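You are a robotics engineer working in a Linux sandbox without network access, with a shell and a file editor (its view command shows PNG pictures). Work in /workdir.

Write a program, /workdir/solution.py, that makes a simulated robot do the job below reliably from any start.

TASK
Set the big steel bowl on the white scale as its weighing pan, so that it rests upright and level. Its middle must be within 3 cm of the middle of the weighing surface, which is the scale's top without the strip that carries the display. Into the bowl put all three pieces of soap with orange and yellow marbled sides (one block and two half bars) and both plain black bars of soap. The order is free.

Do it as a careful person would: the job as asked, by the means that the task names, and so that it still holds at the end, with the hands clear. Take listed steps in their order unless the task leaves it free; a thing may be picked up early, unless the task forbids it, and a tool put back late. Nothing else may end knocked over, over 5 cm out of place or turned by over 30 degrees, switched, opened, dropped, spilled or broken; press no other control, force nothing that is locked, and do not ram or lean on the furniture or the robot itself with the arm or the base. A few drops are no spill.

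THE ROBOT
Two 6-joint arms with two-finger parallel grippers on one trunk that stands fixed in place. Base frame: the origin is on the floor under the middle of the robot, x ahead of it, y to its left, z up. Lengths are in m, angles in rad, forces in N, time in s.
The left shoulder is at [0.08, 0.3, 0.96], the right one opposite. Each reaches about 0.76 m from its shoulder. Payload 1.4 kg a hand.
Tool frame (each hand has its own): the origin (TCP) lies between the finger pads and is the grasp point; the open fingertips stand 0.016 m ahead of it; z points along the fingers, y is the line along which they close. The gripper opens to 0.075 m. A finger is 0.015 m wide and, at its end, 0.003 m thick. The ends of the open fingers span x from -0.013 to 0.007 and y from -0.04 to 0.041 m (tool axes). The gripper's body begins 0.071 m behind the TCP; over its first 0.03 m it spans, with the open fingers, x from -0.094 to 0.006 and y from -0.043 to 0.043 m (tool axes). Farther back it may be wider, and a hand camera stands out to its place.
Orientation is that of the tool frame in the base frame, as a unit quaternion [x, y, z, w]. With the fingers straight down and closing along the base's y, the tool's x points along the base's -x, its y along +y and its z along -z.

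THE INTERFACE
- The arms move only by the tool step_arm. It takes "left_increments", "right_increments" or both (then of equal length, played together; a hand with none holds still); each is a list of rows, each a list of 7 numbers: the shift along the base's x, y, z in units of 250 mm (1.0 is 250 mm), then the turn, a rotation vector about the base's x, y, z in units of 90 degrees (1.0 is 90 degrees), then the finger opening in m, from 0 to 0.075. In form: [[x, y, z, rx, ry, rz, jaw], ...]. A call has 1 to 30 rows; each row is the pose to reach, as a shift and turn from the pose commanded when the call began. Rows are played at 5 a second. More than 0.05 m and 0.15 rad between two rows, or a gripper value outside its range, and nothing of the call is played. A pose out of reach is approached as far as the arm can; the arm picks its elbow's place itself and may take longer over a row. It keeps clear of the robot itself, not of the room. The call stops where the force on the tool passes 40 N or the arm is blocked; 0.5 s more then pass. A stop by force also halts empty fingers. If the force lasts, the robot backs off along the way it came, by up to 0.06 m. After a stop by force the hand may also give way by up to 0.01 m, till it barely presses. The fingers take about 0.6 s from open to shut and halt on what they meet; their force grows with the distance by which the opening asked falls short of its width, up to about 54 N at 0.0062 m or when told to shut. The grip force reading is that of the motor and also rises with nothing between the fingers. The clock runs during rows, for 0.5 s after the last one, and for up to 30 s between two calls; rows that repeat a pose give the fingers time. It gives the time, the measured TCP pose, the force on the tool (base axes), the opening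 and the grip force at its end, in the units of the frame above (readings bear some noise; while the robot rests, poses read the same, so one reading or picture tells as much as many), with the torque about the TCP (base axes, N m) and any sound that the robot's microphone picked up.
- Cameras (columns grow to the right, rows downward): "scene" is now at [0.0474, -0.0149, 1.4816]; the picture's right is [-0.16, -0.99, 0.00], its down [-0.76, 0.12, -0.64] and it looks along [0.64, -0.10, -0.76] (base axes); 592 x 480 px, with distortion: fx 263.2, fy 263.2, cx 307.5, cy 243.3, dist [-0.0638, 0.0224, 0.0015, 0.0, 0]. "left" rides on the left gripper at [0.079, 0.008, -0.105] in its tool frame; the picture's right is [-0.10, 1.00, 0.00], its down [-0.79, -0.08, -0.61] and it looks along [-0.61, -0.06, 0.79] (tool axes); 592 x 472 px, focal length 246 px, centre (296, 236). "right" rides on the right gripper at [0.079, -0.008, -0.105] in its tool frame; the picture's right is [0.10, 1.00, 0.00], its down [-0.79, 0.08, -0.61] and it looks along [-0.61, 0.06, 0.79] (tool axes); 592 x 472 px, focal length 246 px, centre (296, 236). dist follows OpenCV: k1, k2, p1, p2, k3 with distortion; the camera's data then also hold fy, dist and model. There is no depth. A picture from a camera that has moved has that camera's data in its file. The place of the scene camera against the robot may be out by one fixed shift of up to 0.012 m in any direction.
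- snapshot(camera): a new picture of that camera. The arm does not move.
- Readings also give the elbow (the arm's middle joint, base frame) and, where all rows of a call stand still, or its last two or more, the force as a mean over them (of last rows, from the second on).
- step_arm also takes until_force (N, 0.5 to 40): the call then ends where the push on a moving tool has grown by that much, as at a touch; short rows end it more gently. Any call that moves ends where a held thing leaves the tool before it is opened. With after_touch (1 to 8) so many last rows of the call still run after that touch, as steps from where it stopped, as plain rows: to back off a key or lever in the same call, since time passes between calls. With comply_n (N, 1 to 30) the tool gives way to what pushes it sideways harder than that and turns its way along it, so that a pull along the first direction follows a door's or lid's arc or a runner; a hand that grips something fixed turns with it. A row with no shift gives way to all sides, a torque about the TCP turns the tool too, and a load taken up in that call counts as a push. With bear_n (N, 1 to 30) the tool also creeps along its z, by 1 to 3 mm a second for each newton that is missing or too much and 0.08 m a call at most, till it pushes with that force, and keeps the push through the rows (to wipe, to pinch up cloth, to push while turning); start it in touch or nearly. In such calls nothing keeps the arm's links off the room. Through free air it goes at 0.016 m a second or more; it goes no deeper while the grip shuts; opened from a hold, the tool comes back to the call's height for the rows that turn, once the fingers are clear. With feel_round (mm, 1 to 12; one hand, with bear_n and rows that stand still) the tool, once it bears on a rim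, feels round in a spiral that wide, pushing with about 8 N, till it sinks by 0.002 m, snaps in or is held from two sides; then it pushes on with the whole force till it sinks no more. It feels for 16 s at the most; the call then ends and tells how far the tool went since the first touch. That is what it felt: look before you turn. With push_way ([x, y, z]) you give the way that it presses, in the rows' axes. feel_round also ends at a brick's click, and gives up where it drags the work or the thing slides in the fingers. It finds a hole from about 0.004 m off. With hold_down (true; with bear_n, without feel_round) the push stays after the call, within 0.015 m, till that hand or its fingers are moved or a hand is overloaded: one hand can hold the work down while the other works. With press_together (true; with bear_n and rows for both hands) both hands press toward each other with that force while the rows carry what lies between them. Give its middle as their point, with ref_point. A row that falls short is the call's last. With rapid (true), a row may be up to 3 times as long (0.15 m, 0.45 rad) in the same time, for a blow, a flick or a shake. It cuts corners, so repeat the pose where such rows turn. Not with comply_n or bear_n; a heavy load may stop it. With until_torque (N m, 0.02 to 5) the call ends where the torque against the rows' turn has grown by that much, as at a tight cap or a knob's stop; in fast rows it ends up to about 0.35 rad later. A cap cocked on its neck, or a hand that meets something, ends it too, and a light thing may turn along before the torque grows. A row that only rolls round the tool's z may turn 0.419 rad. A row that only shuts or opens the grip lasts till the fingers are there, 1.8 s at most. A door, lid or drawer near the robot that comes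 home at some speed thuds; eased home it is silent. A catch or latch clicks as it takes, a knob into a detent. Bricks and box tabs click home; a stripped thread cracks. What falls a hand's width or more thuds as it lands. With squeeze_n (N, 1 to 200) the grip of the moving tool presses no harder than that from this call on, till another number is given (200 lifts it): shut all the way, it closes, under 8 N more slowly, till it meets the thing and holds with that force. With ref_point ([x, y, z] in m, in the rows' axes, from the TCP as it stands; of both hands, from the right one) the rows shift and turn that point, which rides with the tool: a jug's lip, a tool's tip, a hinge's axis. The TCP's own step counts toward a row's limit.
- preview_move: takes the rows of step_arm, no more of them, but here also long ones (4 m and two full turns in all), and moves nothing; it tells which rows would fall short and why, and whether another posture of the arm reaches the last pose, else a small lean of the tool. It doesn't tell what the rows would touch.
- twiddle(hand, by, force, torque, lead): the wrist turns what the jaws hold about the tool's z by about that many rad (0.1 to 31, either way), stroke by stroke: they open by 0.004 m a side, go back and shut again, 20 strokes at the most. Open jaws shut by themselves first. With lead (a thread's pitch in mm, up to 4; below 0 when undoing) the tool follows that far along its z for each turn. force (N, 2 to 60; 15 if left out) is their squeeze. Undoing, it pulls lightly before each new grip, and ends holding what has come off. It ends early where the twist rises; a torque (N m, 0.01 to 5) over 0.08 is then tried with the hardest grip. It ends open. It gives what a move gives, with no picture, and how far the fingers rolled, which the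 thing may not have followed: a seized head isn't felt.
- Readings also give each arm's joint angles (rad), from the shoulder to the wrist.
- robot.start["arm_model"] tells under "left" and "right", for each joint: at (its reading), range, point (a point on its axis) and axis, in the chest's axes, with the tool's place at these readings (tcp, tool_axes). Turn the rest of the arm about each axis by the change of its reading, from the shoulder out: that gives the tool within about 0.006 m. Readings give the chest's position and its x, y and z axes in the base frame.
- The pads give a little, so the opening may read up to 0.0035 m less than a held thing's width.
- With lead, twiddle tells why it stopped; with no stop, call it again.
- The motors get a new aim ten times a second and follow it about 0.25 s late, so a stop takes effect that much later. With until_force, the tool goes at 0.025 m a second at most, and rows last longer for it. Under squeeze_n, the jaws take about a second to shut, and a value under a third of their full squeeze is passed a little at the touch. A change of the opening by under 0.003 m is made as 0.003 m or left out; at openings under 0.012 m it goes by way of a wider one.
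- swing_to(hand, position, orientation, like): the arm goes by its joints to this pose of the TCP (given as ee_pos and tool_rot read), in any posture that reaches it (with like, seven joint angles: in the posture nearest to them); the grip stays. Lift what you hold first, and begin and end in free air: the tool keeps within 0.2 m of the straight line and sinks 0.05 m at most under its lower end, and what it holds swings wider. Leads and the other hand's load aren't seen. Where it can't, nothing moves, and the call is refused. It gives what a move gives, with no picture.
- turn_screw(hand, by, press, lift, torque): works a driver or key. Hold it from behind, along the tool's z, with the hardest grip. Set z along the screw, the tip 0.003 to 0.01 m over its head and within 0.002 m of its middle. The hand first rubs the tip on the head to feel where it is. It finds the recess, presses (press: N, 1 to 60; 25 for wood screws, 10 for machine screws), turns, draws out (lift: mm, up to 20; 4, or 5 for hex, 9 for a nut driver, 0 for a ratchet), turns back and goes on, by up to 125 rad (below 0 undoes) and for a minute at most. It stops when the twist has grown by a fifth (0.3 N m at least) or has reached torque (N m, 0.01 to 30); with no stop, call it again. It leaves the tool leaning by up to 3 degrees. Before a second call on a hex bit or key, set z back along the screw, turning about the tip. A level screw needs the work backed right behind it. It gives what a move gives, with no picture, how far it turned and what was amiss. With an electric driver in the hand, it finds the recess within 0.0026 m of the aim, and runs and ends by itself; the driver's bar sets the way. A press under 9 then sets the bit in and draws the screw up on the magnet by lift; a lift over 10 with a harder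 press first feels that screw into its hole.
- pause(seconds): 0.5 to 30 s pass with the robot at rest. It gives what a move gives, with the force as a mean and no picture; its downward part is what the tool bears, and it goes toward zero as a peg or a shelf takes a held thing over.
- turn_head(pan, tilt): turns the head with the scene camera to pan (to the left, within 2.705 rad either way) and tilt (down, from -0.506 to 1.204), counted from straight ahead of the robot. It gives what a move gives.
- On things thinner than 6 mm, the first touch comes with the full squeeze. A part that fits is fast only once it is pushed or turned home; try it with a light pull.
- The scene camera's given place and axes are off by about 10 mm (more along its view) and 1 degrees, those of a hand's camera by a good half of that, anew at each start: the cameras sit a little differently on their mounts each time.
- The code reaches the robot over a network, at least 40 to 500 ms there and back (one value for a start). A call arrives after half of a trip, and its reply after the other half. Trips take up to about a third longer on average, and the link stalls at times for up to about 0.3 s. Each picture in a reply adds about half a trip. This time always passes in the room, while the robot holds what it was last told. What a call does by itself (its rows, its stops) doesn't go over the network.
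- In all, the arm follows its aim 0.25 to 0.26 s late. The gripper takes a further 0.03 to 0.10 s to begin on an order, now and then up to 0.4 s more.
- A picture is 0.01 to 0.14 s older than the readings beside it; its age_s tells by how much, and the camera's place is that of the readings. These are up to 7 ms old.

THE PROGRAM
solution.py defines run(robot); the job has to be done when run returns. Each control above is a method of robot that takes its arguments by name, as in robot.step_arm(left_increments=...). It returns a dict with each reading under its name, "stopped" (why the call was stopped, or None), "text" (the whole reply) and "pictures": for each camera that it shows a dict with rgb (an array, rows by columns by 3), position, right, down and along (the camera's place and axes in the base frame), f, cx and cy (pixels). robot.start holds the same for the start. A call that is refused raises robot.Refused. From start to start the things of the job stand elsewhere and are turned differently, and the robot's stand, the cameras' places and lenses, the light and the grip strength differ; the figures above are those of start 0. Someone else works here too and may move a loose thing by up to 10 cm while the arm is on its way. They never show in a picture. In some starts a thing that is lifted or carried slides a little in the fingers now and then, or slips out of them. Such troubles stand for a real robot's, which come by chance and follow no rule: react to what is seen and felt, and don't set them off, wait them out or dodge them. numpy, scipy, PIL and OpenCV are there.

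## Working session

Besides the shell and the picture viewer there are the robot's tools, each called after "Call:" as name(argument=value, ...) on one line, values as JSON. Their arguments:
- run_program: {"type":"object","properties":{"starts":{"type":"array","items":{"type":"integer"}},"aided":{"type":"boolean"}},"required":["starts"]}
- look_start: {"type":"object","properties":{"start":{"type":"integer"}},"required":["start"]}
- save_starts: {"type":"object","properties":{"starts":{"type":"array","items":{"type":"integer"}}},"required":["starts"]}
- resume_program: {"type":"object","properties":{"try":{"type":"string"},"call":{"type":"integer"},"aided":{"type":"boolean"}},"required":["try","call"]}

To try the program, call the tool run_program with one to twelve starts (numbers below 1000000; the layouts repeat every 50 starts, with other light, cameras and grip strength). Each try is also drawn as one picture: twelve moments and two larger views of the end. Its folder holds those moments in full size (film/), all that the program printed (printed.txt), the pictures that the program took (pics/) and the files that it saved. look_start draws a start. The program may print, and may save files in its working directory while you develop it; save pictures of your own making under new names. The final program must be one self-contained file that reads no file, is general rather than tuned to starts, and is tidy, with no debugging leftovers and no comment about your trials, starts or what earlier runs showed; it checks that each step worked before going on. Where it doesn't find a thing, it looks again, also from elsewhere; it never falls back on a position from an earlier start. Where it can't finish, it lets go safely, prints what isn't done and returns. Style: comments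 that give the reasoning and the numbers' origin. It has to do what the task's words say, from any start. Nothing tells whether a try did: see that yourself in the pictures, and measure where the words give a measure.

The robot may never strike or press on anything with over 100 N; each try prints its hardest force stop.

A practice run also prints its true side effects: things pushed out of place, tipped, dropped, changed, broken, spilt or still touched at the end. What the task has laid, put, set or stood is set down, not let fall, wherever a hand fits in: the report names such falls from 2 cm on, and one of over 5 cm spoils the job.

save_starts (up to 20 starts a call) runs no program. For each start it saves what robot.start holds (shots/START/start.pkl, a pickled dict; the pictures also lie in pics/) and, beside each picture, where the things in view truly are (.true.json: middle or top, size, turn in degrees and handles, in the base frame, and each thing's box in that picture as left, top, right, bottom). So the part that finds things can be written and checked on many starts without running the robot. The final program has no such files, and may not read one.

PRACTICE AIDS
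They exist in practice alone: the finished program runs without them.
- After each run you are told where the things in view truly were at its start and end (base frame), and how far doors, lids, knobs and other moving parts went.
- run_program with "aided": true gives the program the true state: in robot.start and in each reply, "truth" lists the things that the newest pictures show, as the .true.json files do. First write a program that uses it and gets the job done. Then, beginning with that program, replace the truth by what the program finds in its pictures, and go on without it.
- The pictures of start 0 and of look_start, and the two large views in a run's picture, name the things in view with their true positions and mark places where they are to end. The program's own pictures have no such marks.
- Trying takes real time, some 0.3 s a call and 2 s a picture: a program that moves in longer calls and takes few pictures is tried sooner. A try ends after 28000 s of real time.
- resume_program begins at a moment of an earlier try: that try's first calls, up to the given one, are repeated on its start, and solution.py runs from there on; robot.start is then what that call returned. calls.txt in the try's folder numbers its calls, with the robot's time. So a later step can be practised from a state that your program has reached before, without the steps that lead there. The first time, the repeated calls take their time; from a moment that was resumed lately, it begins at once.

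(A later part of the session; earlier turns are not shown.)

```bash
cd /workdir; cat src/p1.py src/p4.py
```

```text
"""Set the steel bowl on the scale and lay the marbled and the black soap into it.

The head camera finds the things by matching their outlines and colours. The right hand
carries the bowl by its rim; the soap is then moved piece by piece. The arms are soft and read
some degrees off, so each hand looks with its own camera before it grips or enters the bowl,
and it feels a set-down from how the arm falls behind its command. The bench is looked over
again after every step, so whatever was moved or has slipped is taken from where it then lies.

Lengths are in m and angles in rad, in the base frame. A pose is a pair (position, axes).
Most functions take whole stacks of candidates along their leading dimensions.
"""
import copy
import functools
import itertools
from collections import Counter

import cv2
import numpy as np
from scipy.spatial.transform import Rotation

# Sizes of the furniture and the things, measured on them.
BENCH = 0.86                                   # height of the bench top
STOCK_FROM, STOCK_HEIGHT = 0.098, 0.085        # other soap fills the bench behind a front strip
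SCALE = np.array([0.22, 0.17, 0.018])
DISPLAY_STRIP = 0.036                          # along one short side of the scale's top
RIM_HEIGHT, RIM_OUTER, RIM_INNER = 0.124, 0.129, 0.1225
BOWL_R = np.array([0, 0.05, 0.07, 0.084, 0.101, 0.111, 0.117, 0.12, 0.129])    # wall profile
BOWL_Z = np.array([0, 0.0001, 0.012, 0.025, 0.05, 0.075, 0.1, 0.122, 0.124])
SOAP = {'marbled block': (0.088, 0.042, 0.035),                                # longest side first
        'marbled half bar': (0.089, 0.037, 0.022),
        'black bar': (0.088, 0.058, 0.027)}
WANTED = Counter({'marbled block': 1, 'marbled half bar': 2, 'black bar': 2})

OPEN = 0.075
UP = np.array([0.0, 0.0, 1.0])
FINGERS_DOWN = np.diag([-1.0, 1.0, -1.0])
CORNERS = np.array(list(itertools.product((-0.5, 0.5), repeat=3)))
FLAT_CIRCLE = np.array([(np.cos(angle), np.sin(angle), 0) for angle in np.arange(24) * np.pi / 12])
RANDOM = np.random.default_rng(0)


class Setback(Exception):
    """A step did not go as it should; the bench has to be looked at afresh."""


# ------------------------------------------------------------------------------- geometry

def rotation(vector):
    return Rotation.from_rotvec(vector).as_matrix()


def turn_between(first, second):
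    """The rotation vector that takes the first axes to the second."""
    return Rotation.from_matrix(second @ np.swapaxes(first, -1, -2)).as_rotvec()


def about(axis, angle):
    """Rotation about the x, y or z axis (0, 1 or 2)."""
    i, j = (axis + 1) % 3, (axis + 2) % 3
    matrix = np.zeros(np.shape(angle) + (3, 3))
    matrix[..., axis, axis] = 1
    matrix[..., i, i] = matrix[..., j, j] = np.cos(angle)
    matrix[..., j, i] = np.sin(angle)
    matrix[..., i, j] = -np.sin(angle)
    return matrix


def hand_axes(heading, tilt, bank=0.0):
    """Fingers down, then tilted towards the heading; bank tips the line they close along."""
    return about(2, heading) @ about(0, bank) @ about(1, -tilt) @ FINGERS_DOWN


def vector(x, y, z):
    return np.stack(np.broadcast_arrays(x, y, z), -1).astype(float)


def length(vectors):
    return np.sqrt(np.einsum('...i,...i', vectors, vectors))


def placed(points, position, axes):
    """Points of a body, in the frame in which the body has this pose."""
    return points @ np.swapaxes(axes, -1, -2) + position[..., None, :]


def short_of(wanted, value):
    return np.maximum(0, wanted - value)


def minimise(cost, mean, spread, rounds=14, batch=200):
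    """Cross-entropy search: the costs here are cheap in batches but have kinks and side minima."""
    mean = np.array(mean, float)
    best, covariance = mean, np.diag(np.square(spread))
    for _ in range(rounds):
        trials = RANDOM.multivariate_normal(mean, covariance, batch, check_valid='ignore')
        trials[0], trials[1] = best, mean
        costs = cost(trials)
        elite = trials[np.argsort(costs)[:batch // 10]]
        covariance = 0.25 * covariance + 0.75 * (elite - mean).T @ (elite - mean) / len(elite)
        best, mean = elite[0], elite.mean(0)
    return best, costs.min()


class Box:
    """A cuboid. Its size is given along its own axes."""

    def __init__(self, kind, centre, axes, size):
        self.kind, self.axes = kind, axes
        self.centre, self.size = np.array(centre, float), np.array(size, float)

    def moved(self, shift, yaw=0.0):
        return Box(self.kind, self.centre + shift, about(2, yaw) @ self.axes, self.size)

    @property
    def leans(self):
        return self.axes[2, 2] < 0.9999

    @property
    def bottom(self):
        return self.centre[2] - abs(self.axes[2]) @ self.size / 2

    @property
    def top(self):
        return 2 * self.centre[2] - self.bottom

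    def corners(self):
        return placed(CORNERS * self.size, self.centre, self.axes)

    def skin(self):
        """Points on its faces, at most about 15 mm apart."""
        steps = [np.linspace(-0.5, 0.5, int(np.ceil(side / 0.015)) + 1) for side in self.size]
        grid = np.array(list(itertools.product(*steps)))
        return placed(grid[abs(grid).max(1) > 0.49] * self.size, self.centre, self.axes)

    def gap(self, points):
        """Distance of points from it, below zero inside."""
        over = abs((points - self.centre) @ self.axes) - self.size / 2
        deepest = np.maximum(np.maximum(over[..., 0], over[..., 1]), over[..., 2])
        return length(np.maximum(over, 0)) + np.minimum(deepest, 0)


def standing(kind, size, tipped=(0, 0, 0)):
    """A box over the origin with its lowest corner at height zero."""
    box = Box(kind, np.zeros(3), rotation(tipped), size)
    return box.moved(-box.bottom * UP)


def wall_table():
    """Distance from the bowl's wall, by radius and height, in steps of 2 mm."""
    along = np.linspace(0, len(BOWL_R) - 1, 250)
    wall_r, wall_z = (np.interp(along, range(len(part)), part) for part in (BOWL_R, BOWL_Z))
    r, z = np.mgrid[0:0.2:0.002, -0.03:0.2:0.002]
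    return np.hypot(r[..., None] - wall_r, z[..., None] - wall_z).min(-1) - 0.003


class Bowl:
    """The bowl, placed by the middle of its foot."""
    WALL = wall_table()

    def __init__(self, foot, axes=np.eye(3)):
        self.foot, self.axes = np.array(foot, float), axes

    @property
    def rim(self):
        return self.foot + self.axes[..., 2] * RIM_HEIGHT

    def gap(self, points):
        """Distance of points from its wall."""
        local = (points - self.foot) @ self.axes
        i = np.hypot(local[..., 0], local[..., 1]) / 0.002 + 0.5
        j = (local[..., 2] + 0.03) / 0.002 + 0.5
        rows, columns = self.WALL.shape
        return self.WALL[np.minimum(i, rows - 1).astype(int), np.clip(j, 0, columns - 1).astype(int)]

    def outside(self, points):
        """How far points lie outside the bowl taken as a solid."""
        local = points - self.foot
        beside = length(local[..., :2]) - np.interp(local[..., 2], BOWL_Z, BOWL_R)
        return np.maximum(local[..., 2] - RIM_HEIGHT, beside)

    def above_floor(self, points):
        """Height of points over the bowl's inside, which lies 3 to 4 mm within the profile."""
        local = points - self.foot
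        r = np.hypot(local[..., 0], local[..., 1]) + 0.004
        return local[..., 2] - 0.003 - np.interp(r, BOWL_R, BOWL_Z)

    def skin(self):
        angle = np.linspace(0, 2 * np.pi, 36, endpoint=False)[:, None]
        wall = vector(BOWL_R * np.cos(angle), BOWL_R * np.sin(angle), BOWL_Z)
        return placed(wall.reshape(-1, 3), self.foot, self.axes)


# -------------------------------------------------------------------------------- planning

class Room:
    """What is known of the bench: its front edge, the scale, the bowl and the soap."""

    def __init__(self):
        self.front = self.scale = self.bowl = None
        self.pieces, self.pile = [], []                        # on the bench, and in the bowl
        self.view = None                                       # the head's last view of it all
        self.settled = []                                      # the pieces when nothing was amiss
        self.background = None                                 # the view then, without them

    @property
    def pan(self):
        """The middle of the weighing surface."""
        return self.scale.centre + self.scale.axes @ (-DISPLAY_STRIP / 2, 0, SCALE[2] / 2)

    def put_bowl(self, bowl):
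        """The bowl is here now, and the pile has come with it."""
        for piece in self.pile:
            piece.centre += bowl.foot - self.bowl.foot
        self.bowl = bowl

    def without(self, *pieces):
        rest = copy.copy(self)
        rest.pieces = [piece for piece in self.pieces if piece not in pieces]
        return rest

    def strayed(self, piece):
        """Whether a piece lies away from where there was one when nothing was amiss."""
        distances = [length(piece.centre - old.centre) for old in self.settled if old.kind == piece.kind]
        return min(distances, default=0) > 0.012

    def level_at(self, places):
        """The height of what a thing would stand on at these places."""
        over_scale = self.scale.gap(vector(places[..., 0], places[..., 1], self.scale.centre[2])) < 0
        return np.where(over_scale, self.scale.top, BENCH)

    def bowl_at(self, places):
        """How the bowl stands with its foot at these x and y. Beside the scale's edge it leans away."""
        places = vector(places[..., 0], places[..., 1], self.scale.centre[2])
        local = (places - self.scale.centre) @ self.scale.axes
        away = (local - np.clip(local, -SCALE / 2, SCALE / 2)) @ self.scale.axes.T
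        reach = length(away)
        lean = (reach > 0) * short_of(SCALE[2], np.interp(reach, BOWL_R, BOWL_Z)) / (reach + BOWL_R[1])
        places[..., 2] = self.level_at(places) + BOWL_R[1] * lean
        return Bowl(places, rotation(np.cross(UP, away) * (lean / (reach + 1e-9))[..., None]))

    def gap(self, points):
        gaps = points[..., 2] - BENCH
        for thing in [self.scale, self.bowl] + self.pieces + self.pile:
            if thing is not None:
                gaps = np.minimum(gaps, thing.gap(points))
        return gaps

    def pile_gap(self, points):
        """Distance from what a piece would come to lie on in the bowl."""
        return np.min([self.bowl.above_floor(points)] + [piece.gap(points) for piece in self.pile], 0)

    def drop_risk(self, points):
        """What harm a piece could do that slipped here. It should be low, and over the bowl or the middle
        of the free strip, from where it reaches neither the floor nor the stock. Next to the bowl it
        has to be high, but there the strip is wider."""
        apart = length((points - self.bowl.foot)[..., :2])
        aside = points[..., 0] - self.front - 0.058 - 0.044 * ramp(apart, 0.25, 0.19)
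        return 10 * (points[..., 2] - BENCH) + ramp(apart, 0.07, 0.11) * np.maximum(-80 * aside, 40 * aside)

    def stock_gap(self, points):
        """Distance from where other soap may stand: anywhere behind the strip, but not by the bowl.
        Within 25 cm of the pan the strip is 6 cm wider."""
        before = self.front + STOCK_FROM - points[..., 0]
        to_pan, to_bowl = (length((points - middle)[..., :2]) for middle in (self.pan, self.bowl.foot))
        return np.max([before, np.minimum(before + 0.06, 0.25 - to_pan), 0.17 - to_bowl,
                       points[..., 2] - BENCH - STOCK_HEIGHT], 0)

    def clearances(self, points, nearer_stock=0.0):
        """Distances from what a passing hand must avoid: the things, the stock, and the bowl as a solid."""
        return np.array([self.gap(points), self.stock_gap(points) + nearer_stock, 3 * self.bowl.outside(points)])


class Reach:
    """Where the hand takes or leaves a thing of some width, and the straight way back from there."""

    def __init__(self, position, axes, back, width, cost=0.0, opening=OPEN):
        self.position, self.axes, self.back, self.width, self.cost = position, axes, back, width, cost
        self.opening = opening

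    def pose(self, away=0.0, up=0.0):
        return self.position + away * self.back + up * UP, self.axes

    def turn(self, pivot, turn):
        self.position = pivot + turn @ (self.position - pivot)
        self.axes, self.back = turn @ self.axes, turn @ self.back


NEAR, STAND_OFF = 0.033, 0.06        # the fingertips are just clear of a piece, and well clear of it


def plan_grip(arm, room, piece, quarter, lean, play):
    """A grip with the fingers heading along one of the piece's four level directions.

    lean is the tilt wished for. Leaning forward, the hand takes the near end and can lay the
    piece down flat; leaning back, it takes the far end and the piece hangs deep into the bowl.
    play is the room between each open finger and the piece.
    """
    frame = piece.axes @ about(2, quarter * np.pi / 2)
    run, width = piece.size[quarter % 2], piece.size[1 - quarter % 2]
    under = [other for other in room.pieces if other.gap(piece.centre - UP * (piece.size[2] / 2 + 0.005)) < 0]
    others, skin = room.without(piece, *under), piece.skin()[::3]
    opening, in_stock = min(OPEN, width + 2 * play), max(0, 0.003 - room.stock_gap(skin).min())
    # One that has strayed among the stock may lie right against it.
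    behind = piece.corners()[:, 0].max() + 0.004 if in_stock and room.strayed(piece) else np.inf
    wish = np.array([lean, 0, 0, -np.sign(lean) * max(0, run / 2 - 0.019),
                     max(0, piece.size[2] / 2 - 0.014), lean * 0.6])

    def unpack(trials):
        tilt, bank, skew, along, height, slope = trials.T
        along = np.clip(along, 0.011 - run / 2, run / 2 - 0.011)
        return (piece.centre + vector(along, 0, height) @ frame.T, frame @ hand_axes(skew, tilt, bank),
                frame @ hand_axes(skew, slope, bank) @ -UP)

    def cost(trials):
        position, axes, back = unpack(trials)
        total = abs(trials - wish) @ (0.02, 0.05, 0.04, 0.6, 0.4, 0.005)
        # The fingertips must reach far enough down the piece, but not to what it lies on.
        tips = placed(hand_shape(width)[0][:FINGER_SPHERES], position - piece.centre, axes) @ frame[:, 2]
        tips = piece.size[2] / 2 + tips.reshape(len(trials), 2, -1).min(2)
        total += 4 * short_of(0.007, tips.min(1)) + 4 * short_of(tips.max(1), piece.size[2] - 0.014)
        total += 4 * short_of(abs(trials[:, 3]), run / 2 - 0.014) + short_of(abs(trials[:, 1:3]), 0.27).sum(1)
        total += short_of(abs(trials[:, 5]), 0.7)
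        for away in (0, NEAR, STAND_OFF):
            at = position + away * back
            points, radii = arm.body(at, axes, opening)
            finger = np.arange(len(radii)) < FINGER_SPHERES
            margin = np.where(finger & (points[..., 2] < piece.top), 0.003, 0.016)
            total += 6 * short_of(0.01, arm.slack(at, axes))
            total += 4 * short_of(margin + radii, others.gap(points)).max(1)
            total += 4 * short_of(0.016, others.bowl.gap(points) - radii).max(1)
            total += 3 * short_of(0.006 + radii, piece.gap(points)).max(1)
            for other in under:
                total += 2 * short_of(0.01 + radii, other.gap(points))[:, ~finger].max(1)
            # The hand keeps out of where stock may stand. Round a piece that lies deep in there, it can only try to.
            weight = np.maximum(2 * ramp(piece.gap(points), 0.075, 0.1), 1.5 - 1.3 * ramp(in_stock, 0.02, 0.05))
            total += (weight * short_of(margin + 0.004 + radii, room.stock_gap(points))).max(1)
            over_stock = points[..., 2] - BENCH - STOCK_HEIGHT
            total += 1.5 * short_of(radii, np.maximum(behind - points[..., 0], over_stock)).max(1)
            if away:
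                total += 3 * short_of(0.006, others.gap(skin + away * back[:, None] + 0.004 * UP).min(1))
                # The camera has to see the piece from here, past the bowl.
                sight = np.linspace(at + axes @ arm.camera_at, piece.centre, 7, axis=1)
                total += short_of(0.015, room.bowl.outside(sight)).max(1)
        return total

    best, lowest = minimise(cost, wish, [0.3, 0.08, 0.14, 0.008, 0.004, 0.3], 14, 120)
    return Reach(*(part[0] for part in unpack(best[None])), width, lowest - play, opening)


def plan_look(arm, room, piece, heading):
    """A pose over a piece that shows it whole: 18 cm off, in the half of the picture that the fingers leave free."""
    def unpack(trials):
        return piece.centre + trials[..., :3], hand_axes(trials[..., 3], trials[..., 4])

    def cost(trials):
        position, axes = unpack(trials)
        camera = position + axes @ arm.camera_at
        sight = np.einsum('ni,nij->nj', piece.centre - camera, axes @ arm.camera_axes)
        points, radii = arm.body(position, axes, OPEN)
        return (length(sight - (0, -0.068, 0.167)) + abs(trials[:, 3:] - (heading, 0.3)) @ (0.05, 0.05)
                + 6 * short_of(0.012, arm.slack(position, axes))
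                + 4 * short_of(0.025 + radii, room.clearances(points)).max((0, 2))
                + 2 * short_of(0.04, room.bowl.outside(np.linspace(camera, piece.centre, 7, axis=1))).max(1))

    return unpack(minimise(cost, [0, 0, 0.11, heading, 0.3], [0.03, 0.03, 0.03, 0.3, 0.2])[0])


def plan_lift(arm, room, grip):
    """Raise a piece by 4 cm: steeply, so as not to drag it, and away from what hangs over it."""
    x, y = np.mgrid[-0.04:0.041:0.004, -0.04:0.041:0.004].reshape(2, -1)
    shares = np.array([0.4, 0.7, 1])
    at = grip.position + vector(x, y, 0.04)[:, None] * shares[:, None]
    axes = np.broadcast_to(grip.axes, at.shape + (3,))
    points, radii = arm.body(at, axes, arm.width)
    points, radii = np.concatenate([points, placed(arm.load, at, axes)], 2), np.r_[radii, np.zeros(len(arm.load))]
    things, bowl, stock = ((gap(points) - radii).min(2) for gap in (room.gap, room.bowl.outside, room.stock_gap))
    costs = (3 * short_of(0.025 * shares, things) + 4 * short_of(0.025 * shares, bowl) + short_of(0.01, stock)
             + 6 * short_of(0.006, arm.slack(at, axes))).sum(1)
    costs += 2 * np.maximum(x, 0) * (stock.min(1) < 0.01)     # once at the stock, no farther in
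    costs += 0.012 * room.drop_risk(at[:, -1] + grip.axes @ arm.load.mean(0)) + 20 * (x * x + y * y)
    return at[costs.argmin(), -1], grip.axes


FEEL_FROM = 0.045        # the hand feels its way over this length, as the pile is known only roughly


def plan_lay(arm, room, load, width):
    """The pose that brings the middle of a held piece lowest in the bowl.

    Whatever height is left at the release the piece may still slide or topple down. The bowl is
    at the end of the arm's reach, so the hand comes in tilted, its camera outside the rim.
    """
    bowl, middle = room.bowl, load.mean(0)
    lengthwise = np.linalg.svd(load - middle, full_matrices=False)[2][0]
    bearing = np.arctan2(*(bowl.foot - shoulder(arm.side))[1::-1])

    def unpack(trials):
        heading, tilt, roll, slope = trials.T[:4]
        return (bowl.foot + trials[:, 4:] @ about(2, bearing).T, hand_axes(bearing + heading, tilt) @ about(2, roll),
                hand_axes(bearing + heading, slope) @ -UP)

    def cost(trials):
        position, axes, back = unpack(trials)
        piece = placed(load, position, axes)
        x, y, z = (position + axes @ middle).T
        upright = abs(axes @ lengthwise)[:, 2]
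        # Rolled far, one finger would be under the piece; nearly upright, the piece would stay standing.
        total = z - bowl.foot[2] + 0.012 * abs(trials[:, 2]) + 0.3 * short_of(upright, 0.8) + 0.01 * upright
        touch = room.pile_gap(piece).min(1)
        total += 6 * short_of(0, touch) + 0.4 * abs(touch)
        if width < 0.025:                                      # on edge atop the pile, it would tip the next one off
            for other in room.pile:
                total += 1.5 * short_of(0.02, other.gap(vector(x, y, other.centre[2])))
        # Pressed on its steep wall, the bowl tips at about 2 N.
        total += 2 * short_of(length((piece - bowl.foot)[..., :2]).max(1), 0.095) + short_of(abs(trials[:, 3]), 0.7)
        for away in (0, FEEL_FROM / 2, FEEL_FROM, 0.085, 0.13):
            at = position + away * back
            points, radii = arm.body(at, axes, width + 0.014)
            total += (6 if away < 0.05 else 1) * short_of(0.008, arm.slack(at, axes))
            total += 4 * short_of(0.008 + radii, bowl.gap(points)).max(1)
            if away < FEEL_FROM:
                total += 2 * short_of(radii, room.without(*room.pieces).gap(points)).max(1)
            if away:
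                moved = piece + away * back[:, None]
                total += 3 * short_of(min(away / 2, 0.016), bowl.gap(moved).min(1))
                for other in room.pile:
                    total += 3 * short_of(min(away / 4, 0.015), other.gap(moved).min(1))
        if room.pile:                                          # which may be lower than it is thought
            points, radii = arm.body(position - 0.015 * back, axes, width + 0.014)
            total += short_of(0.003 + radii, bowl.gap(points)).max(1)
        return total

    starts = [[0, 0.8, roll, 0.3, -0.035, across, 0.08] for roll, across in
              ((0, 0), (0, 0.04), (0, -0.04), (1.5, 0), (-1.5, 0))]
    spread = [0.25, 0.15, 0.3, 0.2, 0.02, 0.015, 0.015]
    best, _ = min((minimise(cost, start, spread, 7, 100) for start in starts), key=lambda fit: fit[1])
    best, lowest = minimise(cost, best, np.multiply(spread, 0.4), 12, 120)
    return Reach(*(part[0] for part in unpack(best[None])), width, lowest)


def room_below(room, lay, load):
    """How far the hand may feel on beyond a planned lay before it, or the piece, meets the bowl."""
    centres, radii = hand_shape(lay.width)
    depths = np.arange(0.008, 0.06, 0.002)
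    at = lay.position - depths[:, None] * lay.back
    free = ((room.bowl.gap(placed(centres, at, lay.axes)) - radii).min(1) > 0) & \
           (room.bowl.above_floor(placed(load, at, lay.axes)).min(1) > -0.014)
    return depths[max(0, np.cumprod(free).sum() - 1)]


CRAMPED = 0.2            # a free grip and lay cost 0.04 to 0.14; each mm of overlap adds about 0.01


def plan_transfer(arm, room, piece):
    """Of all ways to grip a piece, the one that is safest to take and lets it down lowest."""
    plays = (0.014, 0.007) if room.strayed(piece) else (0.014,)
    grips = [plan_grip(arm, room, piece, quarter, lean, play)
             for quarter, lean, play in itertools.product(range(4), (0.7, -0.25, -0.7), plays)
             if piece.size[1 - quarter % 2] < OPEN - 0.012]
    best = min(grip.cost for grip in grips)
    grips = sorted((grip for grip in grips if grip.cost < best + 0.03), key=lambda grip: grip.cost)[:4]
    for grip in grips:
        grip.cost += plan_lay(arm, room, (piece.skin() - grip.position) @ grip.axes, grip.width).cost
    return min(grips, key=lambda grip: grip.cost)


def resting_guess(kind, points, width, room):
    """Where a piece will lie that is let go with these surface points from a grip of this width:
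    it comes down flat, then sinks and slides for as long as a slope of 1 in 4 takes it lower."""
    lengthwise = np.linalg.svd(points - points.mean(0), full_matrices=False)[2][0]
    across, tall = sorted(SOAP[kind][1:], key=lambda side: abs(side - width))
    axes = about(2, np.arctan2(*lengthwise[1::-1]))
    piece = Box(kind, points.mean(0) + 0.02 * UP, axes, (SOAP[kind][0], across, tall))
    steps = 0.002 * np.vstack([-UP, FLAT_CIRCLE - UP / 4])
    # Only what lies under its middle part keeps it from tipping off.
    skin = (piece.skin() - piece.centre) * (0.55, 0.55, 1)
    while True:
        gaps = np.minimum(room.pile_gap(skin + piece.centre + steps[:, None]).min(1),
                          room.bowl.above_floor(piece.corners() + steps[:, None]).min(1) + 0.003)
        if gaps.max() < 0:
            return piece
        piece.centre += steps[0 if gaps[0] >= 0 else gaps.argmax()]


def rim_grip(bowl, bearing, tilt):
    """A grip over the bowl's lip at a bearing from its middle; the way back runs up the wall."""
    outward = bowl.axes @ about(2, bearing)
    wall = outward @ about(1, 0.22)                            # the wall leans out by about 13 degrees
    return Reach(bowl.rim + 0.122 * outward[..., 0] - 0.026 * wall[..., 2], wall @ hand_axes(np.pi / 2, tilt),
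                 wall[..., 2], width=0.014)


def plan_carry(arm, bowl, goal):
    """Bearings of the grip where the bowl is taken and set down, and the hand's tilt."""
    def cost(trials):
        total = abs(trials - (-1.75, -1.75, 0.72)) @ (0.01, 0.01, 0.06)
        for standing, bearing in ((bowl, trials[:, 0]), (goal, trials[:, 1])):
            for away in (0, 0.08):
                total += 3 * short_of(0.025, arm.slack(*rim_grip(standing, bearing, trials[:, 2]).pose(away)))
        return total
    return minimise(cost, [-1.75, -1.75, 0.72], [0.3, 0.3, 0.1], 8)[0]
```

```bash
cd /workdir; cat src/p3.py
```

```text
# ----------------------------------------------------------------------------- kinematics

# Link lengths and joint ranges, as the robot's arm model gives them.
UPPER_ARM, FOREARM, ELBOW_KINK, WRIST_LINK = 0.264, np.hypot(0.245, 0.06), np.arctan2(0.06, 0.245), 0.074
SHOULDER_OUT = 0.02
WRIST_TO_TCP = np.array([0.044, 0.0, 0.1663])
WRIST_RANGE = np.array([1.535, 1.535, 2.059])                  # pitch, yaw and roll, either way
POINTING_AHEAD = np.array([[0.0, 0.0, 1.0], [0.0, 1.0, 0.0], [-1.0, 0.0, 0.0]])


def shoulder(side):
    return np.array([0.06, 0.3 * side, 0.96])


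def joints_for(side, position, axes):
    """The six joint angles for a pose, and the length by which the arm could still stretch."""
    x, z = axes[..., 0], axes[..., 2]
    wrist = position - axes @ WRIST_TO_TCP - shoulder(side)
    swing = np.arctan2(wrist[..., 1], wrist[..., 0])
    c, s = np.cos(swing), np.sin(swing)
    pitch = np.arctan2(-z[..., 2], z[..., 0] * c + z[..., 1] * s)
    yaw = np.arcsin(np.clip(z[..., 1] * c - z[..., 0] * s, -1, 1))
    out = np.hypot(wrist[..., 0], wrist[..., 1]) - SHOULDER_OUT - WRIST_LINK * np.cos(pitch)
    up = wrist[..., 2] + WRIST_LINK * np.sin(pitch)
    span = np.hypot(out, up)
    bend = np.arccos(np.clip((span ** 2 - UPPER_ARM ** 2 - FOREARM ** 2) / (2 * UPPER_ARM * FOREARM), -1, 1))
    lift = np.arctan2(out, up) - np.arctan2(FOREARM * np.sin(bend), UPPER_ARM + FOREARM * np.cos(bend))
    unrolled = -vector(np.sin(pitch) * c, np.sin(pitch) * s, np.cos(pitch))
    roll = np.arctan2((np.cross(unrolled, x) * z).sum(-1), (unrolled * x).sum(-1))
    flex = pitch - (lift + bend + ELBOW_KINK - np.pi / 2)
    return np.stack([swing, lift, bend, flex, yaw, roll], -1), UPPER_ARM + FOREARM - span


def pose_for(side, joints):
    swing, lift, bend, flex, yaw, roll = np.moveaxis(joints, -1, 0)
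    pitch = lift + bend + ELBOW_KINK + flex - np.pi / 2
    out = SHOULDER_OUT + UPPER_ARM * np.sin(lift) + FOREARM * np.sin(lift + bend) + WRIST_LINK * np.cos(pitch)
    up = UPPER_ARM * np.cos(lift) + FOREARM * np.cos(lift + bend) - WRIST_LINK * np.sin(pitch)
    axes = about(2, swing) @ about(1, pitch) @ about(2, yaw) @ POINTING_AHEAD @ about(2, roll)
    return shoulder(side) + vector(out * np.cos(swing), out * np.sin(swing), up) + axes @ WRIST_TO_TCP, axes


def joint_slack(joints):
    """What is left of the tightest joint's range, at 0.1 m per rad so that it compares with lengths.
    The pitch, which is often near its stop, may meet it some degrees before its reading says so."""
    wrist = WRIST_RANGE - (0.06, 0, 0) - abs(joints[..., 3:])
    return 0.1 * np.minimum(wrist.min(-1), 1.19 - abs(joints[..., 2] - 1.45))


def sensitivity(side, joints):
    """How the hand shifts and turns with each of the six joints, and with two shifts of the whole arm."""
    (position, axes), (moved, turned) = pose_for(side, joints), pose_for(side, joints + 1e-5 * np.eye(6))
    return np.c_[np.c_[moved - position, turn_between(axes, turned)].T / 1e-5, np.eye(6, 3), np.eye(6, 3)]


@functools.lru_cache(maxsize=8)
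def hand_shape(opening):
    """The hand as spheres in the tool frame: centres and radii. The first FINGER_SPHERES are fingers."""
    spheres = []
    for way in (1, -1):
        for t in (0, 0.1, 0.2, 0.32, 0.45, 0.6, 0.8, 1):        # from the tip of the wedge to its base
            radius = 0.0015 + 0.009 * t ** 1.5
            front, back = 0.006 - 0.002 * t - radius, -0.003 - 0.087 * t + radius
            spheres += [(x, way * (opening / 2 + radius), 0.015 - 0.076 * t, radius)
                        for x in (front, (front + back) / 2, back)]
    spheres += [(x, y, -0.086, 0.017) for x in (-0.079, -0.044, -0.009) for y in (-0.03, -0.01, 0.01, 0.03)]
    spheres += [(-0.044, 0, z, 0.035) for z in (-0.12, -0.145, -0.17)]                     # wrist
    spheres += [(x, 0, -0.123 + 0.12 * x, 0.007) for x in np.arange(-0.005, 0.07, 0.01)]   # camera stalk
    spheres += [(0.085, 0, -0.113, 0.021)]                                                 # camera
    spheres = np.array(spheres)
    return spheres[:, :3], spheres[:, 3]


FINGER_SPHERES = 48
# The finger's outline as its own camera sees it: x, distance outside the pad's face, z.
FINGER_OUTLINE = np.array([[-41, 0, -38], [-7.3, 0, 12], [8, 0.8, 14.5], [8.3, 7.2, -17.3], [6.5, 19.4, -41]]) / 1000


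# ------------------------------------------------------------------------------------ arms

class Arm:
    """One arm. It is told true poses and allows for how far its readings were seen to be off."""

    def __init__(self, robot, name):
        self.robot, self.name, self.side = robot, name, 1 if name == 'left' else -1
        self.note(robot.start)
        self.aim = self.reading                                # the pose last commanded
        self.opening = OPEN                                    # the opening last commanded
        self.load = np.zeros((0, 3))                           # points of what it holds, tool frame
        self.parted = self.load                                # where the last load left the hand
        self.held_width = 0.0
        self.origin, self.trail = [], []                       # joints where it lifted the load, and commands since
        self.head_error = np.zeros(2), 0.013                   # of the head camera in x and y, and its doubt
        self.forget()
        picture, (position, axes) = robot.start['pictures'][name], self.reading
        self.camera_at = (picture['position'] - position) @ axes
        self.camera_axes = axes.T @ np.array([picture[way] for way in ('right', 'down', 'along')]).T
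        self.calibrate_camera(picture)

    def forget(self):
        """Start afresh with the errors: an offset of each joint, a shift of the arm against the room
        as the head camera sees it, and a further shift against the thing at hand. The joints may be
        3 degrees off each, but in such a way that the TCP is out by only some millimetres at the
        bench's edge."""
        self.errors, self.covariance = np.zeros(12), np.diag(np.square([0.05] * 6 + [0] * 6))
        self.learn(sensitivity(self.side, np.array([0, 0.6, 0.8, 1.3, 0, 0]))[:3], np.zeros(3), 0.005 ** 2 * np.eye(3))
        self.errors[6:8], self.covariance[6:8, 6:8] = self.head_error[0], self.head_error[1] ** 2 * np.eye(2)

    def change_target(self):
        """Each thing has its own error of place, which says nothing about the next one's."""
        self.errors[9:] = self.covariance[9:] = self.covariance[:, 9:] = 0
        self.covariance[9:, 9:] = np.diag(np.square([0.005, 0.005, 0.002]))

    def learn(self, slopes, miss, noise):
        """A Kalman filter's update from three measures that depend on the errors with these slopes."""
        gain = self.covariance @ slopes.T @ np.linalg.inv(slopes @ self.covariance @ slopes.T + noise)
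        self.errors = self.errors + gain @ miss
        self.covariance = self.covariance - gain @ slopes @ self.covariance

    def note(self, reply):
        self.reading = (np.array(reply[self.name + '_ee_pos']),
                        Rotation.from_quat(reply[self.name + '_tool_rot']).as_matrix())
        self.joints = joints_for(self.side, *self.reading)[0]
        self.width = reply[self.name + '_gripper_width']

    def pose_at(self, joints):
        """Where the hand truly is when its joints read like this."""
        position, axes = pose_for(self.side, joints + self.errors[:6])
        return position + self.errors[6:9] + self.errors[9:], axes

    def joints_at(self, position, axes):
        """What the joints read at a true pose, and how far within the arm's reach it lies."""
        joints, spare = joints_for(self.side, position - self.errors[6:9] - self.errors[9:], axes)
        joints -= self.errors[:6]
        return joints, np.minimum(spare, joint_slack(joints))

    @property
    def pose(self):
        return self.pose_at(self.joints)

    @property
    def slopes(self):
        return sensitivity(self.side, self.joints + self.errors[:6])

    @property
    def doubt(self):
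        """How far the hand may be shifted and turned from its pose, as standard deviations."""
        return np.sqrt(np.diag(self.slopes @ self.covariance @ self.slopes.T))

    @property
    def holding(self):
        return len(self.load) > 0

    def slack(self, position, axes):
        return self.joints_at(position, axes)[1]

    def body(self, position, axes, opening):
        """The spheres of the hand at a pose, and two for the wrist's motor, which stands out ahead."""
        centres, radii = hand_shape(opening)
        wrist = position - axes @ WRIST_TO_TCP
        ahead = np.cross(axes[..., 2], np.cross(UP, wrist - shoulder(self.side)))
        motor = wrist[..., None, :] + (ahead / length(ahead)[..., None])[..., None, :] * [[0.04], [0.08]]
        return np.concatenate([placed(centres, position, axes), motor], -2), np.r_[radii, 0.035, 0.035]

    def within_reach(self, position, axes):
        """The nearest command (as read) that the joints allow: the robot ends a call at any other.
        The elbow stays bent by 15 degrees, as a straighter arm reads its friction as a large force."""
        joints, spare = joints_for(self.side, position, axes)
        if spare < 0.0045:
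            outward = position - axes @ WRIST_TO_TCP - shoulder(self.side) + WRIST_LINK * UP
            joints, _ = joints_for(self.side, position - outward / length(outward) * (0.0045 - spare), axes)
        joints[3:] = np.clip(joints[3:], 0.01 - WRIST_RANGE, WRIST_RANGE - 0.01)
        return pose_for(self.side, joints)

    def eased(self, position, axes):
        """A pose to look from. High and far out, the wrist can't point the fingers as steeply down."""
        sideways = np.cross(position - shoulder(self.side), UP)
        choices = rotation(np.linspace(0, 0.5, 26)[:, None] * sideways / length(sideways)) @ axes
        return position, choices[np.minimum(self.slack(position, choices), 0.008).argmax()]

    def play(self, poses, pace=0.03, hold=0):
        """Command poses (as read) in turn, at most pace per row; hold adds rows at the last one."""
        path = [self.aim]
        for position, axes in (self.within_reach(*pose) for pose in poses):
            start, start_axes = path[-1]
            turn = turn_between(start_axes, axes)
            count = int(np.ceil(max(length(position - start) / pace, length(turn) / (4 * pace), 0.01)))
            path += [(start + (position - start) * k / count, rotation(turn * k / count) @ start_axes)
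                     for k in range(1, count + 1)]
        path = path[1:] + path[-1:] * hold
        while path:
            part, path = path[:30], path[30:]
            rows = [[*(position - self.aim[0]) / 0.25, *turn_between(self.aim[1], axes) / (np.pi / 2), self.opening]
                    for position, axes in part]
            reply = self.robot.step_arm(**{self.name + '_increments': rows})
            self.note(reply)
            # After a stop or a row out of reach the robot counts on from where the hand is.
            short = 'out of reach' in reply['text']
            self.aim = self.reading if reply['stopped'] or short else part[-1]
            # Empty fingers read 0. A load that has only slid, even to the bowl's 6 mm lip, is still held.
            if self.holding and (self.width < 0.002 or 'left the tool' in reply['text']):
                self.part_with_load()
                raise Setback('the load slipped out of the fingers')
            if reply['stopped']:
                raise Setback('the arm was stopped: %s' % reply['stopped'])
            done = 1 + np.argmin([length(pose[0] - self.aim[0]) for pose in part]) if short else len(part)
            self.trail += part[:done]
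            if short and part[done:] + path:
                return self.play(part[done:] + path, pace)

    def set_opening(self, opening, ease=0.0):
        """Move the fingers; ease shifts the command meanwhile, so that the arm stops pressing."""
        self.opening = float(np.clip(opening, 0, OPEN))
        self.play([(self.aim[0] + ease, self.aim[1])], hold=4)

    def move(self, position, axes, pace=0.015, tolerance=0.002):
        """Go straight to a pose and work off the sag and the friction, which are up to 2 cm."""
        goal, goal_axes = pose_for(self.side, self.joints_at(position, axes)[0])
        for attempt in range(5):
            miss, turn = goal - self.reading[0], turn_between(self.reading[1], goal_axes)
            if attempt and length(miss) < tolerance * (1 + attempt / 4) and length(turn) < 0.025:
                break
            gain = 0.8 if attempt else 1.0
            # The arm is a spring of about 0.3 N per mm: these bounds keep a blocked hand near 10 N.
            lead = np.clip(self.aim[0] + gain * miss - goal, -0.022, (0.025, 0.022, 0.06))
            lead_turn = np.clip(turn_between(goal_axes, rotation(gain * turn) @ self.aim[1]), -0.12, 0.12)
            self.play([(goal + lead, rotation(lead_turn) @ goal_axes)], pace)

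    def approach(self, position, axes):
        """Move in between things, and go no farther if the hand doesn't get there."""
        self.move(position, axes, 0.01)
        if length(position - self.pose[0]) > 0.007:
            raise Setback("something is in the hand's way")

    def feel(self, way, distance, press=0.009):
        """Step along a way till the hand falls behind its command by press; gives by how much it has.

        The force readings drown in the joints' friction, but a light touch holds the soft arm back.
        A free hand mostly keeps its lag to within 4 mm, once the first step has taken up the friction.
        A sticking shoulder may add up to 11 mm, but unlike a touch it does not push the hand aside.
        """
        start, lags = self.reading[0], []
        while (self.reading[0] - start) @ way < distance and len(lags) < distance / 0.005 + 5:
            self.play([(self.aim[0] + 0.005 * way, self.aim[1])])
            lags.append(self.aim[0] - self.reading[0])
            behind = lags[-1] - np.median(lags[:4], 0)
            if behind @ way > press and length(behind) > press + 0.003:
                break
        return max(behind @ way, 0)

    def take(self, points, width):
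        """Shut the fingers on a thing, given by its points, and check its width between them."""
        opening = self.opening
        self.set_opening(0)
        found = self.width
        if abs(found - width) > 0.011:
            self.set_opening(opening)
            raise Setback('the fingers shut to %.0f mm instead of %.0f mm' % (1000 * found, 1000 * width))
        position, axes = self.pose
        self.load, self.held_width = (points - position) @ axes, found
        self.origin, self.trail = [self.joints], []

    def lift(self, position, axes):
        self.move(position, axes, 0.01, 0.006)
        self.origin, self.trail = self.origin + [self.joints], []

    def part_with_load(self):
        self.load, self.parted = self.load[:0], placed(self.load, *self.pose)

    def let_go(self, ease=0.0):
        """Open by 9 mm a side: enough to free the load, and little to push its neighbours with."""
        self.part_with_load()
        self.set_opening(self.held_width + 0.018, ease)

    def back_out(self):
        """Return the load along the way it came, and rise between straight up and the fingers' line."""
        if self.holding:
            self.play(self.trail[::-1], 0.02)
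            for joints in self.origin[::-1]:
                self.move(*self.pose_at(joints), 0.01, 0.003)
            self.let_go()
        way = UP - self.aim[1][:, 2]
        self.play([(self.aim[0] + way / way[2] * np.clip(1.1 - self.aim[0][2], 0, 0.11), self.aim[1])], 0.015)

    def travel(self, position, axes, room):
        """Go to a pose in an arc that keeps the hand and its load clear of the room's things."""
        first, last = self.joints, self.joints_at(position, axes)[0]
        coarse = np.r_[0:FINGER_SPHERES:4, 2:FINGER_SPHERES:7, FINGER_SPHERES:FINGER_SPHERES + 23:2, -3:0]
        t = (1 - np.cos(np.linspace(0, np.pi, 21))) / 2         # closer together near both ends
        # The arc is the joints' straight way plus three bows. The wrist keeps the hand's attitude
        # against the bows of the three big joints, and has one bow of its own.
        keeping = np.c_[np.eye(3), [0, -1, -1], np.zeros((3, 2))]
        bows = np.array([np.outer(np.sin(waves * np.pi * t), joints) for waves, some in
                         ((1, keeping), (2, keeping), (3, keeping), (1, np.eye(6)[3:])) for joints in some])

        def arcs(trials):
            return first + np.outer(t, last - first) + np.tensordot(trials, bows, 1)

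        def cost(trials):
            joints = arcs(trials)
            at, turned = self.pose_at(joints)
            points, radii = self.body(at, turned, max(self.width, self.opening))
            points, radii = points[..., coarse, :], radii[coarse]
            gaps = (room.clearances(points) - radii).min(-1)
            steps, risk = length(np.diff(at, axis=1)), 0
            if self.holding:
                gaps = np.vstack([gaps, room.clearances(placed(self.load, at, turned), nearer_stock=0.02).min(-1)])
                risk = room.drop_risk(at + turned @ self.load.mean(0))[:, 1:]
            # 35 mm covers the sag, a load that droops, and the corners that the lagging arm cuts.
            # From what is nearer than that at an end, the hand only has to draw away steadily.
            drawing_away = [gaps[..., end] + 0.3 * length(at - at[:, end]) for end in ([0], [-1])]
            margins = np.minimum(0.035, np.minimum(*drawing_away))
            return ((steps * (1 + risk) + 6 * steps ** 2).sum(1) + 400 * np.square(short_of(margins, gaps)).sum((0, 2))
                    + 30 * short_of(0.006, joint_slack(joints)).sum(1) + 0.15 * np.square(trials).sum(1)
                    + 3 * short_of(min(0.3, first[2], last[2]), joints[..., 2]).sum(1))

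        raised = np.zeros(12)
        raised[1] = -0.2 * min(1, 8 * length(position - self.pose[0]))
        best, _ = minimise(cost, raised, np.repeat([0.14, 0.07, 0.04, 0.14], 3), 20, 150)
        path = list(zip(*pose_for(self.side, arcs(best)[1:])))
        self.play([(at + 0.006 * UP, turned) for at, turned in path])       # the arm hangs about 6 mm low

    def look(self):
        """A view from the hand's camera, squared with the room, with the hand and its load masked."""
        view = View(self.robot.snapshot(camera=self.name)['pictures'][self.name], self.camera_at, self.camera_axes)
        centres, radii = hand_shape(self.width)
        lumps = centres[:, None] + radii[:, None, None] * NORMALS
        half, palm = FINGER_SPHERES // 2, CORNERS * (0.1, 0.12, 0.04) - (0.04, 0, 0.076)
        for part in (lumps[:half], lumps[half:FINGER_SPHERES], palm, self.load):
            if len(part):
                view.hide(part.reshape(-1, 3), 4)
        # From one look to the next the joints' play and the links' bending change.
        self.covariance = self.covariance + np.diag(np.square([0.003] * 6 + [0.0005] * 3 + [0.003, 0.003, 0.001]))
        view.axes = self.pose[1] @ self.camera_axes
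        self.learn(self.slopes[3:], view.squaring_turn(self.doubt[3:] + 0.008), 0.01 ** 2 * np.eye(3))
        position, axes = self.pose
        view.position, view.axes = position + axes @ self.camera_at, axes @ self.camera_axes
        return view

    def calibrate_camera(self, picture):
        """Find where the camera really sits, from the open fingers in a picture: it may be 8 mm off."""
        view = View(picture, self.camera_at, self.camera_axes)
        t = np.linspace(0, len(FINGER_OUTLINE) - 1, 41)
        line = np.array([np.interp(t, range(len(FINGER_OUTLINE)), part) for part in FINGER_OUTLINE.T]).T
        fingers = np.array([(line + (0, OPEN / 2, 0)) * (1, way, 1) for way in (1, -1)])
        ends = fingers[:, :-1].reshape(-1, 3), fingers[:, 1:].reshape(-1, 3)
        best = np.zeros(3)
        for blur, spread in ((3, 0.005), (0, 0.0015)):
            best, lowest = minimise(lambda some: -view.along(*(end - some[:, None] for end in ends), blur)[0].mean(1),
                                    best, [spread] * 3, 8, 400)
        if -lowest > 0.3:                                      # the fingers score 0.4 to 0.65
            self.camera_at = self.camera_at + best

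    def locate(self, pivot, score, loose=0.0):
        """Fit a thing that is expected at pivot to the hand's view. It stands level at a known
        height, unless it is loose (up to 1): then it may lean in any way.

        score(centres, turns, blur) rates poses of the thing. Gives the score, the rotation that
        it has turned by, and how far from its expected place it shows against the fingers.
        """
        doubt = np.r_[self.doubt[:3] + (0.005, 0.005, 0.002), 0.008, 0.008, 0.12]
        doubt += loose * np.array([0.004, 0.004, 0.008, 0.2, 0.2, 0.1])

        def cost(blur):
            return lambda some: (0.008 * np.square(some / doubt).sum(1)
                                 - score(pivot + some[:, :3], rotation(some[:, 3:]), blur))

        tipping = 1 if loose else 0.3
        spreads = [doubt * (scale, scale, 1, tipping, tipping, scale) for scale in (0.5, 1, 1.5, 2.5)]
        coarse = [minimise(cost(4), np.zeros(6), spread, 6, 400)[0] for spread in spreads]
        middle = [minimise(cost(2), start, doubt * 0.5, 7, 200)[0] for start in coarse]
        best, _ = min((minimise(cost(0), start, doubt * 0.25, 8, 200) for start in middle), key=lambda fit: fit[1])
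        best, lowest = minimise(cost(0), best, doubt * 0.15, 12, 200)
        if loose:
            return -lowest, rotation(best[3:]), best[:3]
        # What a level thing seems to lean by is the hand's own error.
        return -lowest, about(2, best[5]), best[:3] + np.cross(best[3:] * (1, 1, 0), self.pose[0] - pivot)
```

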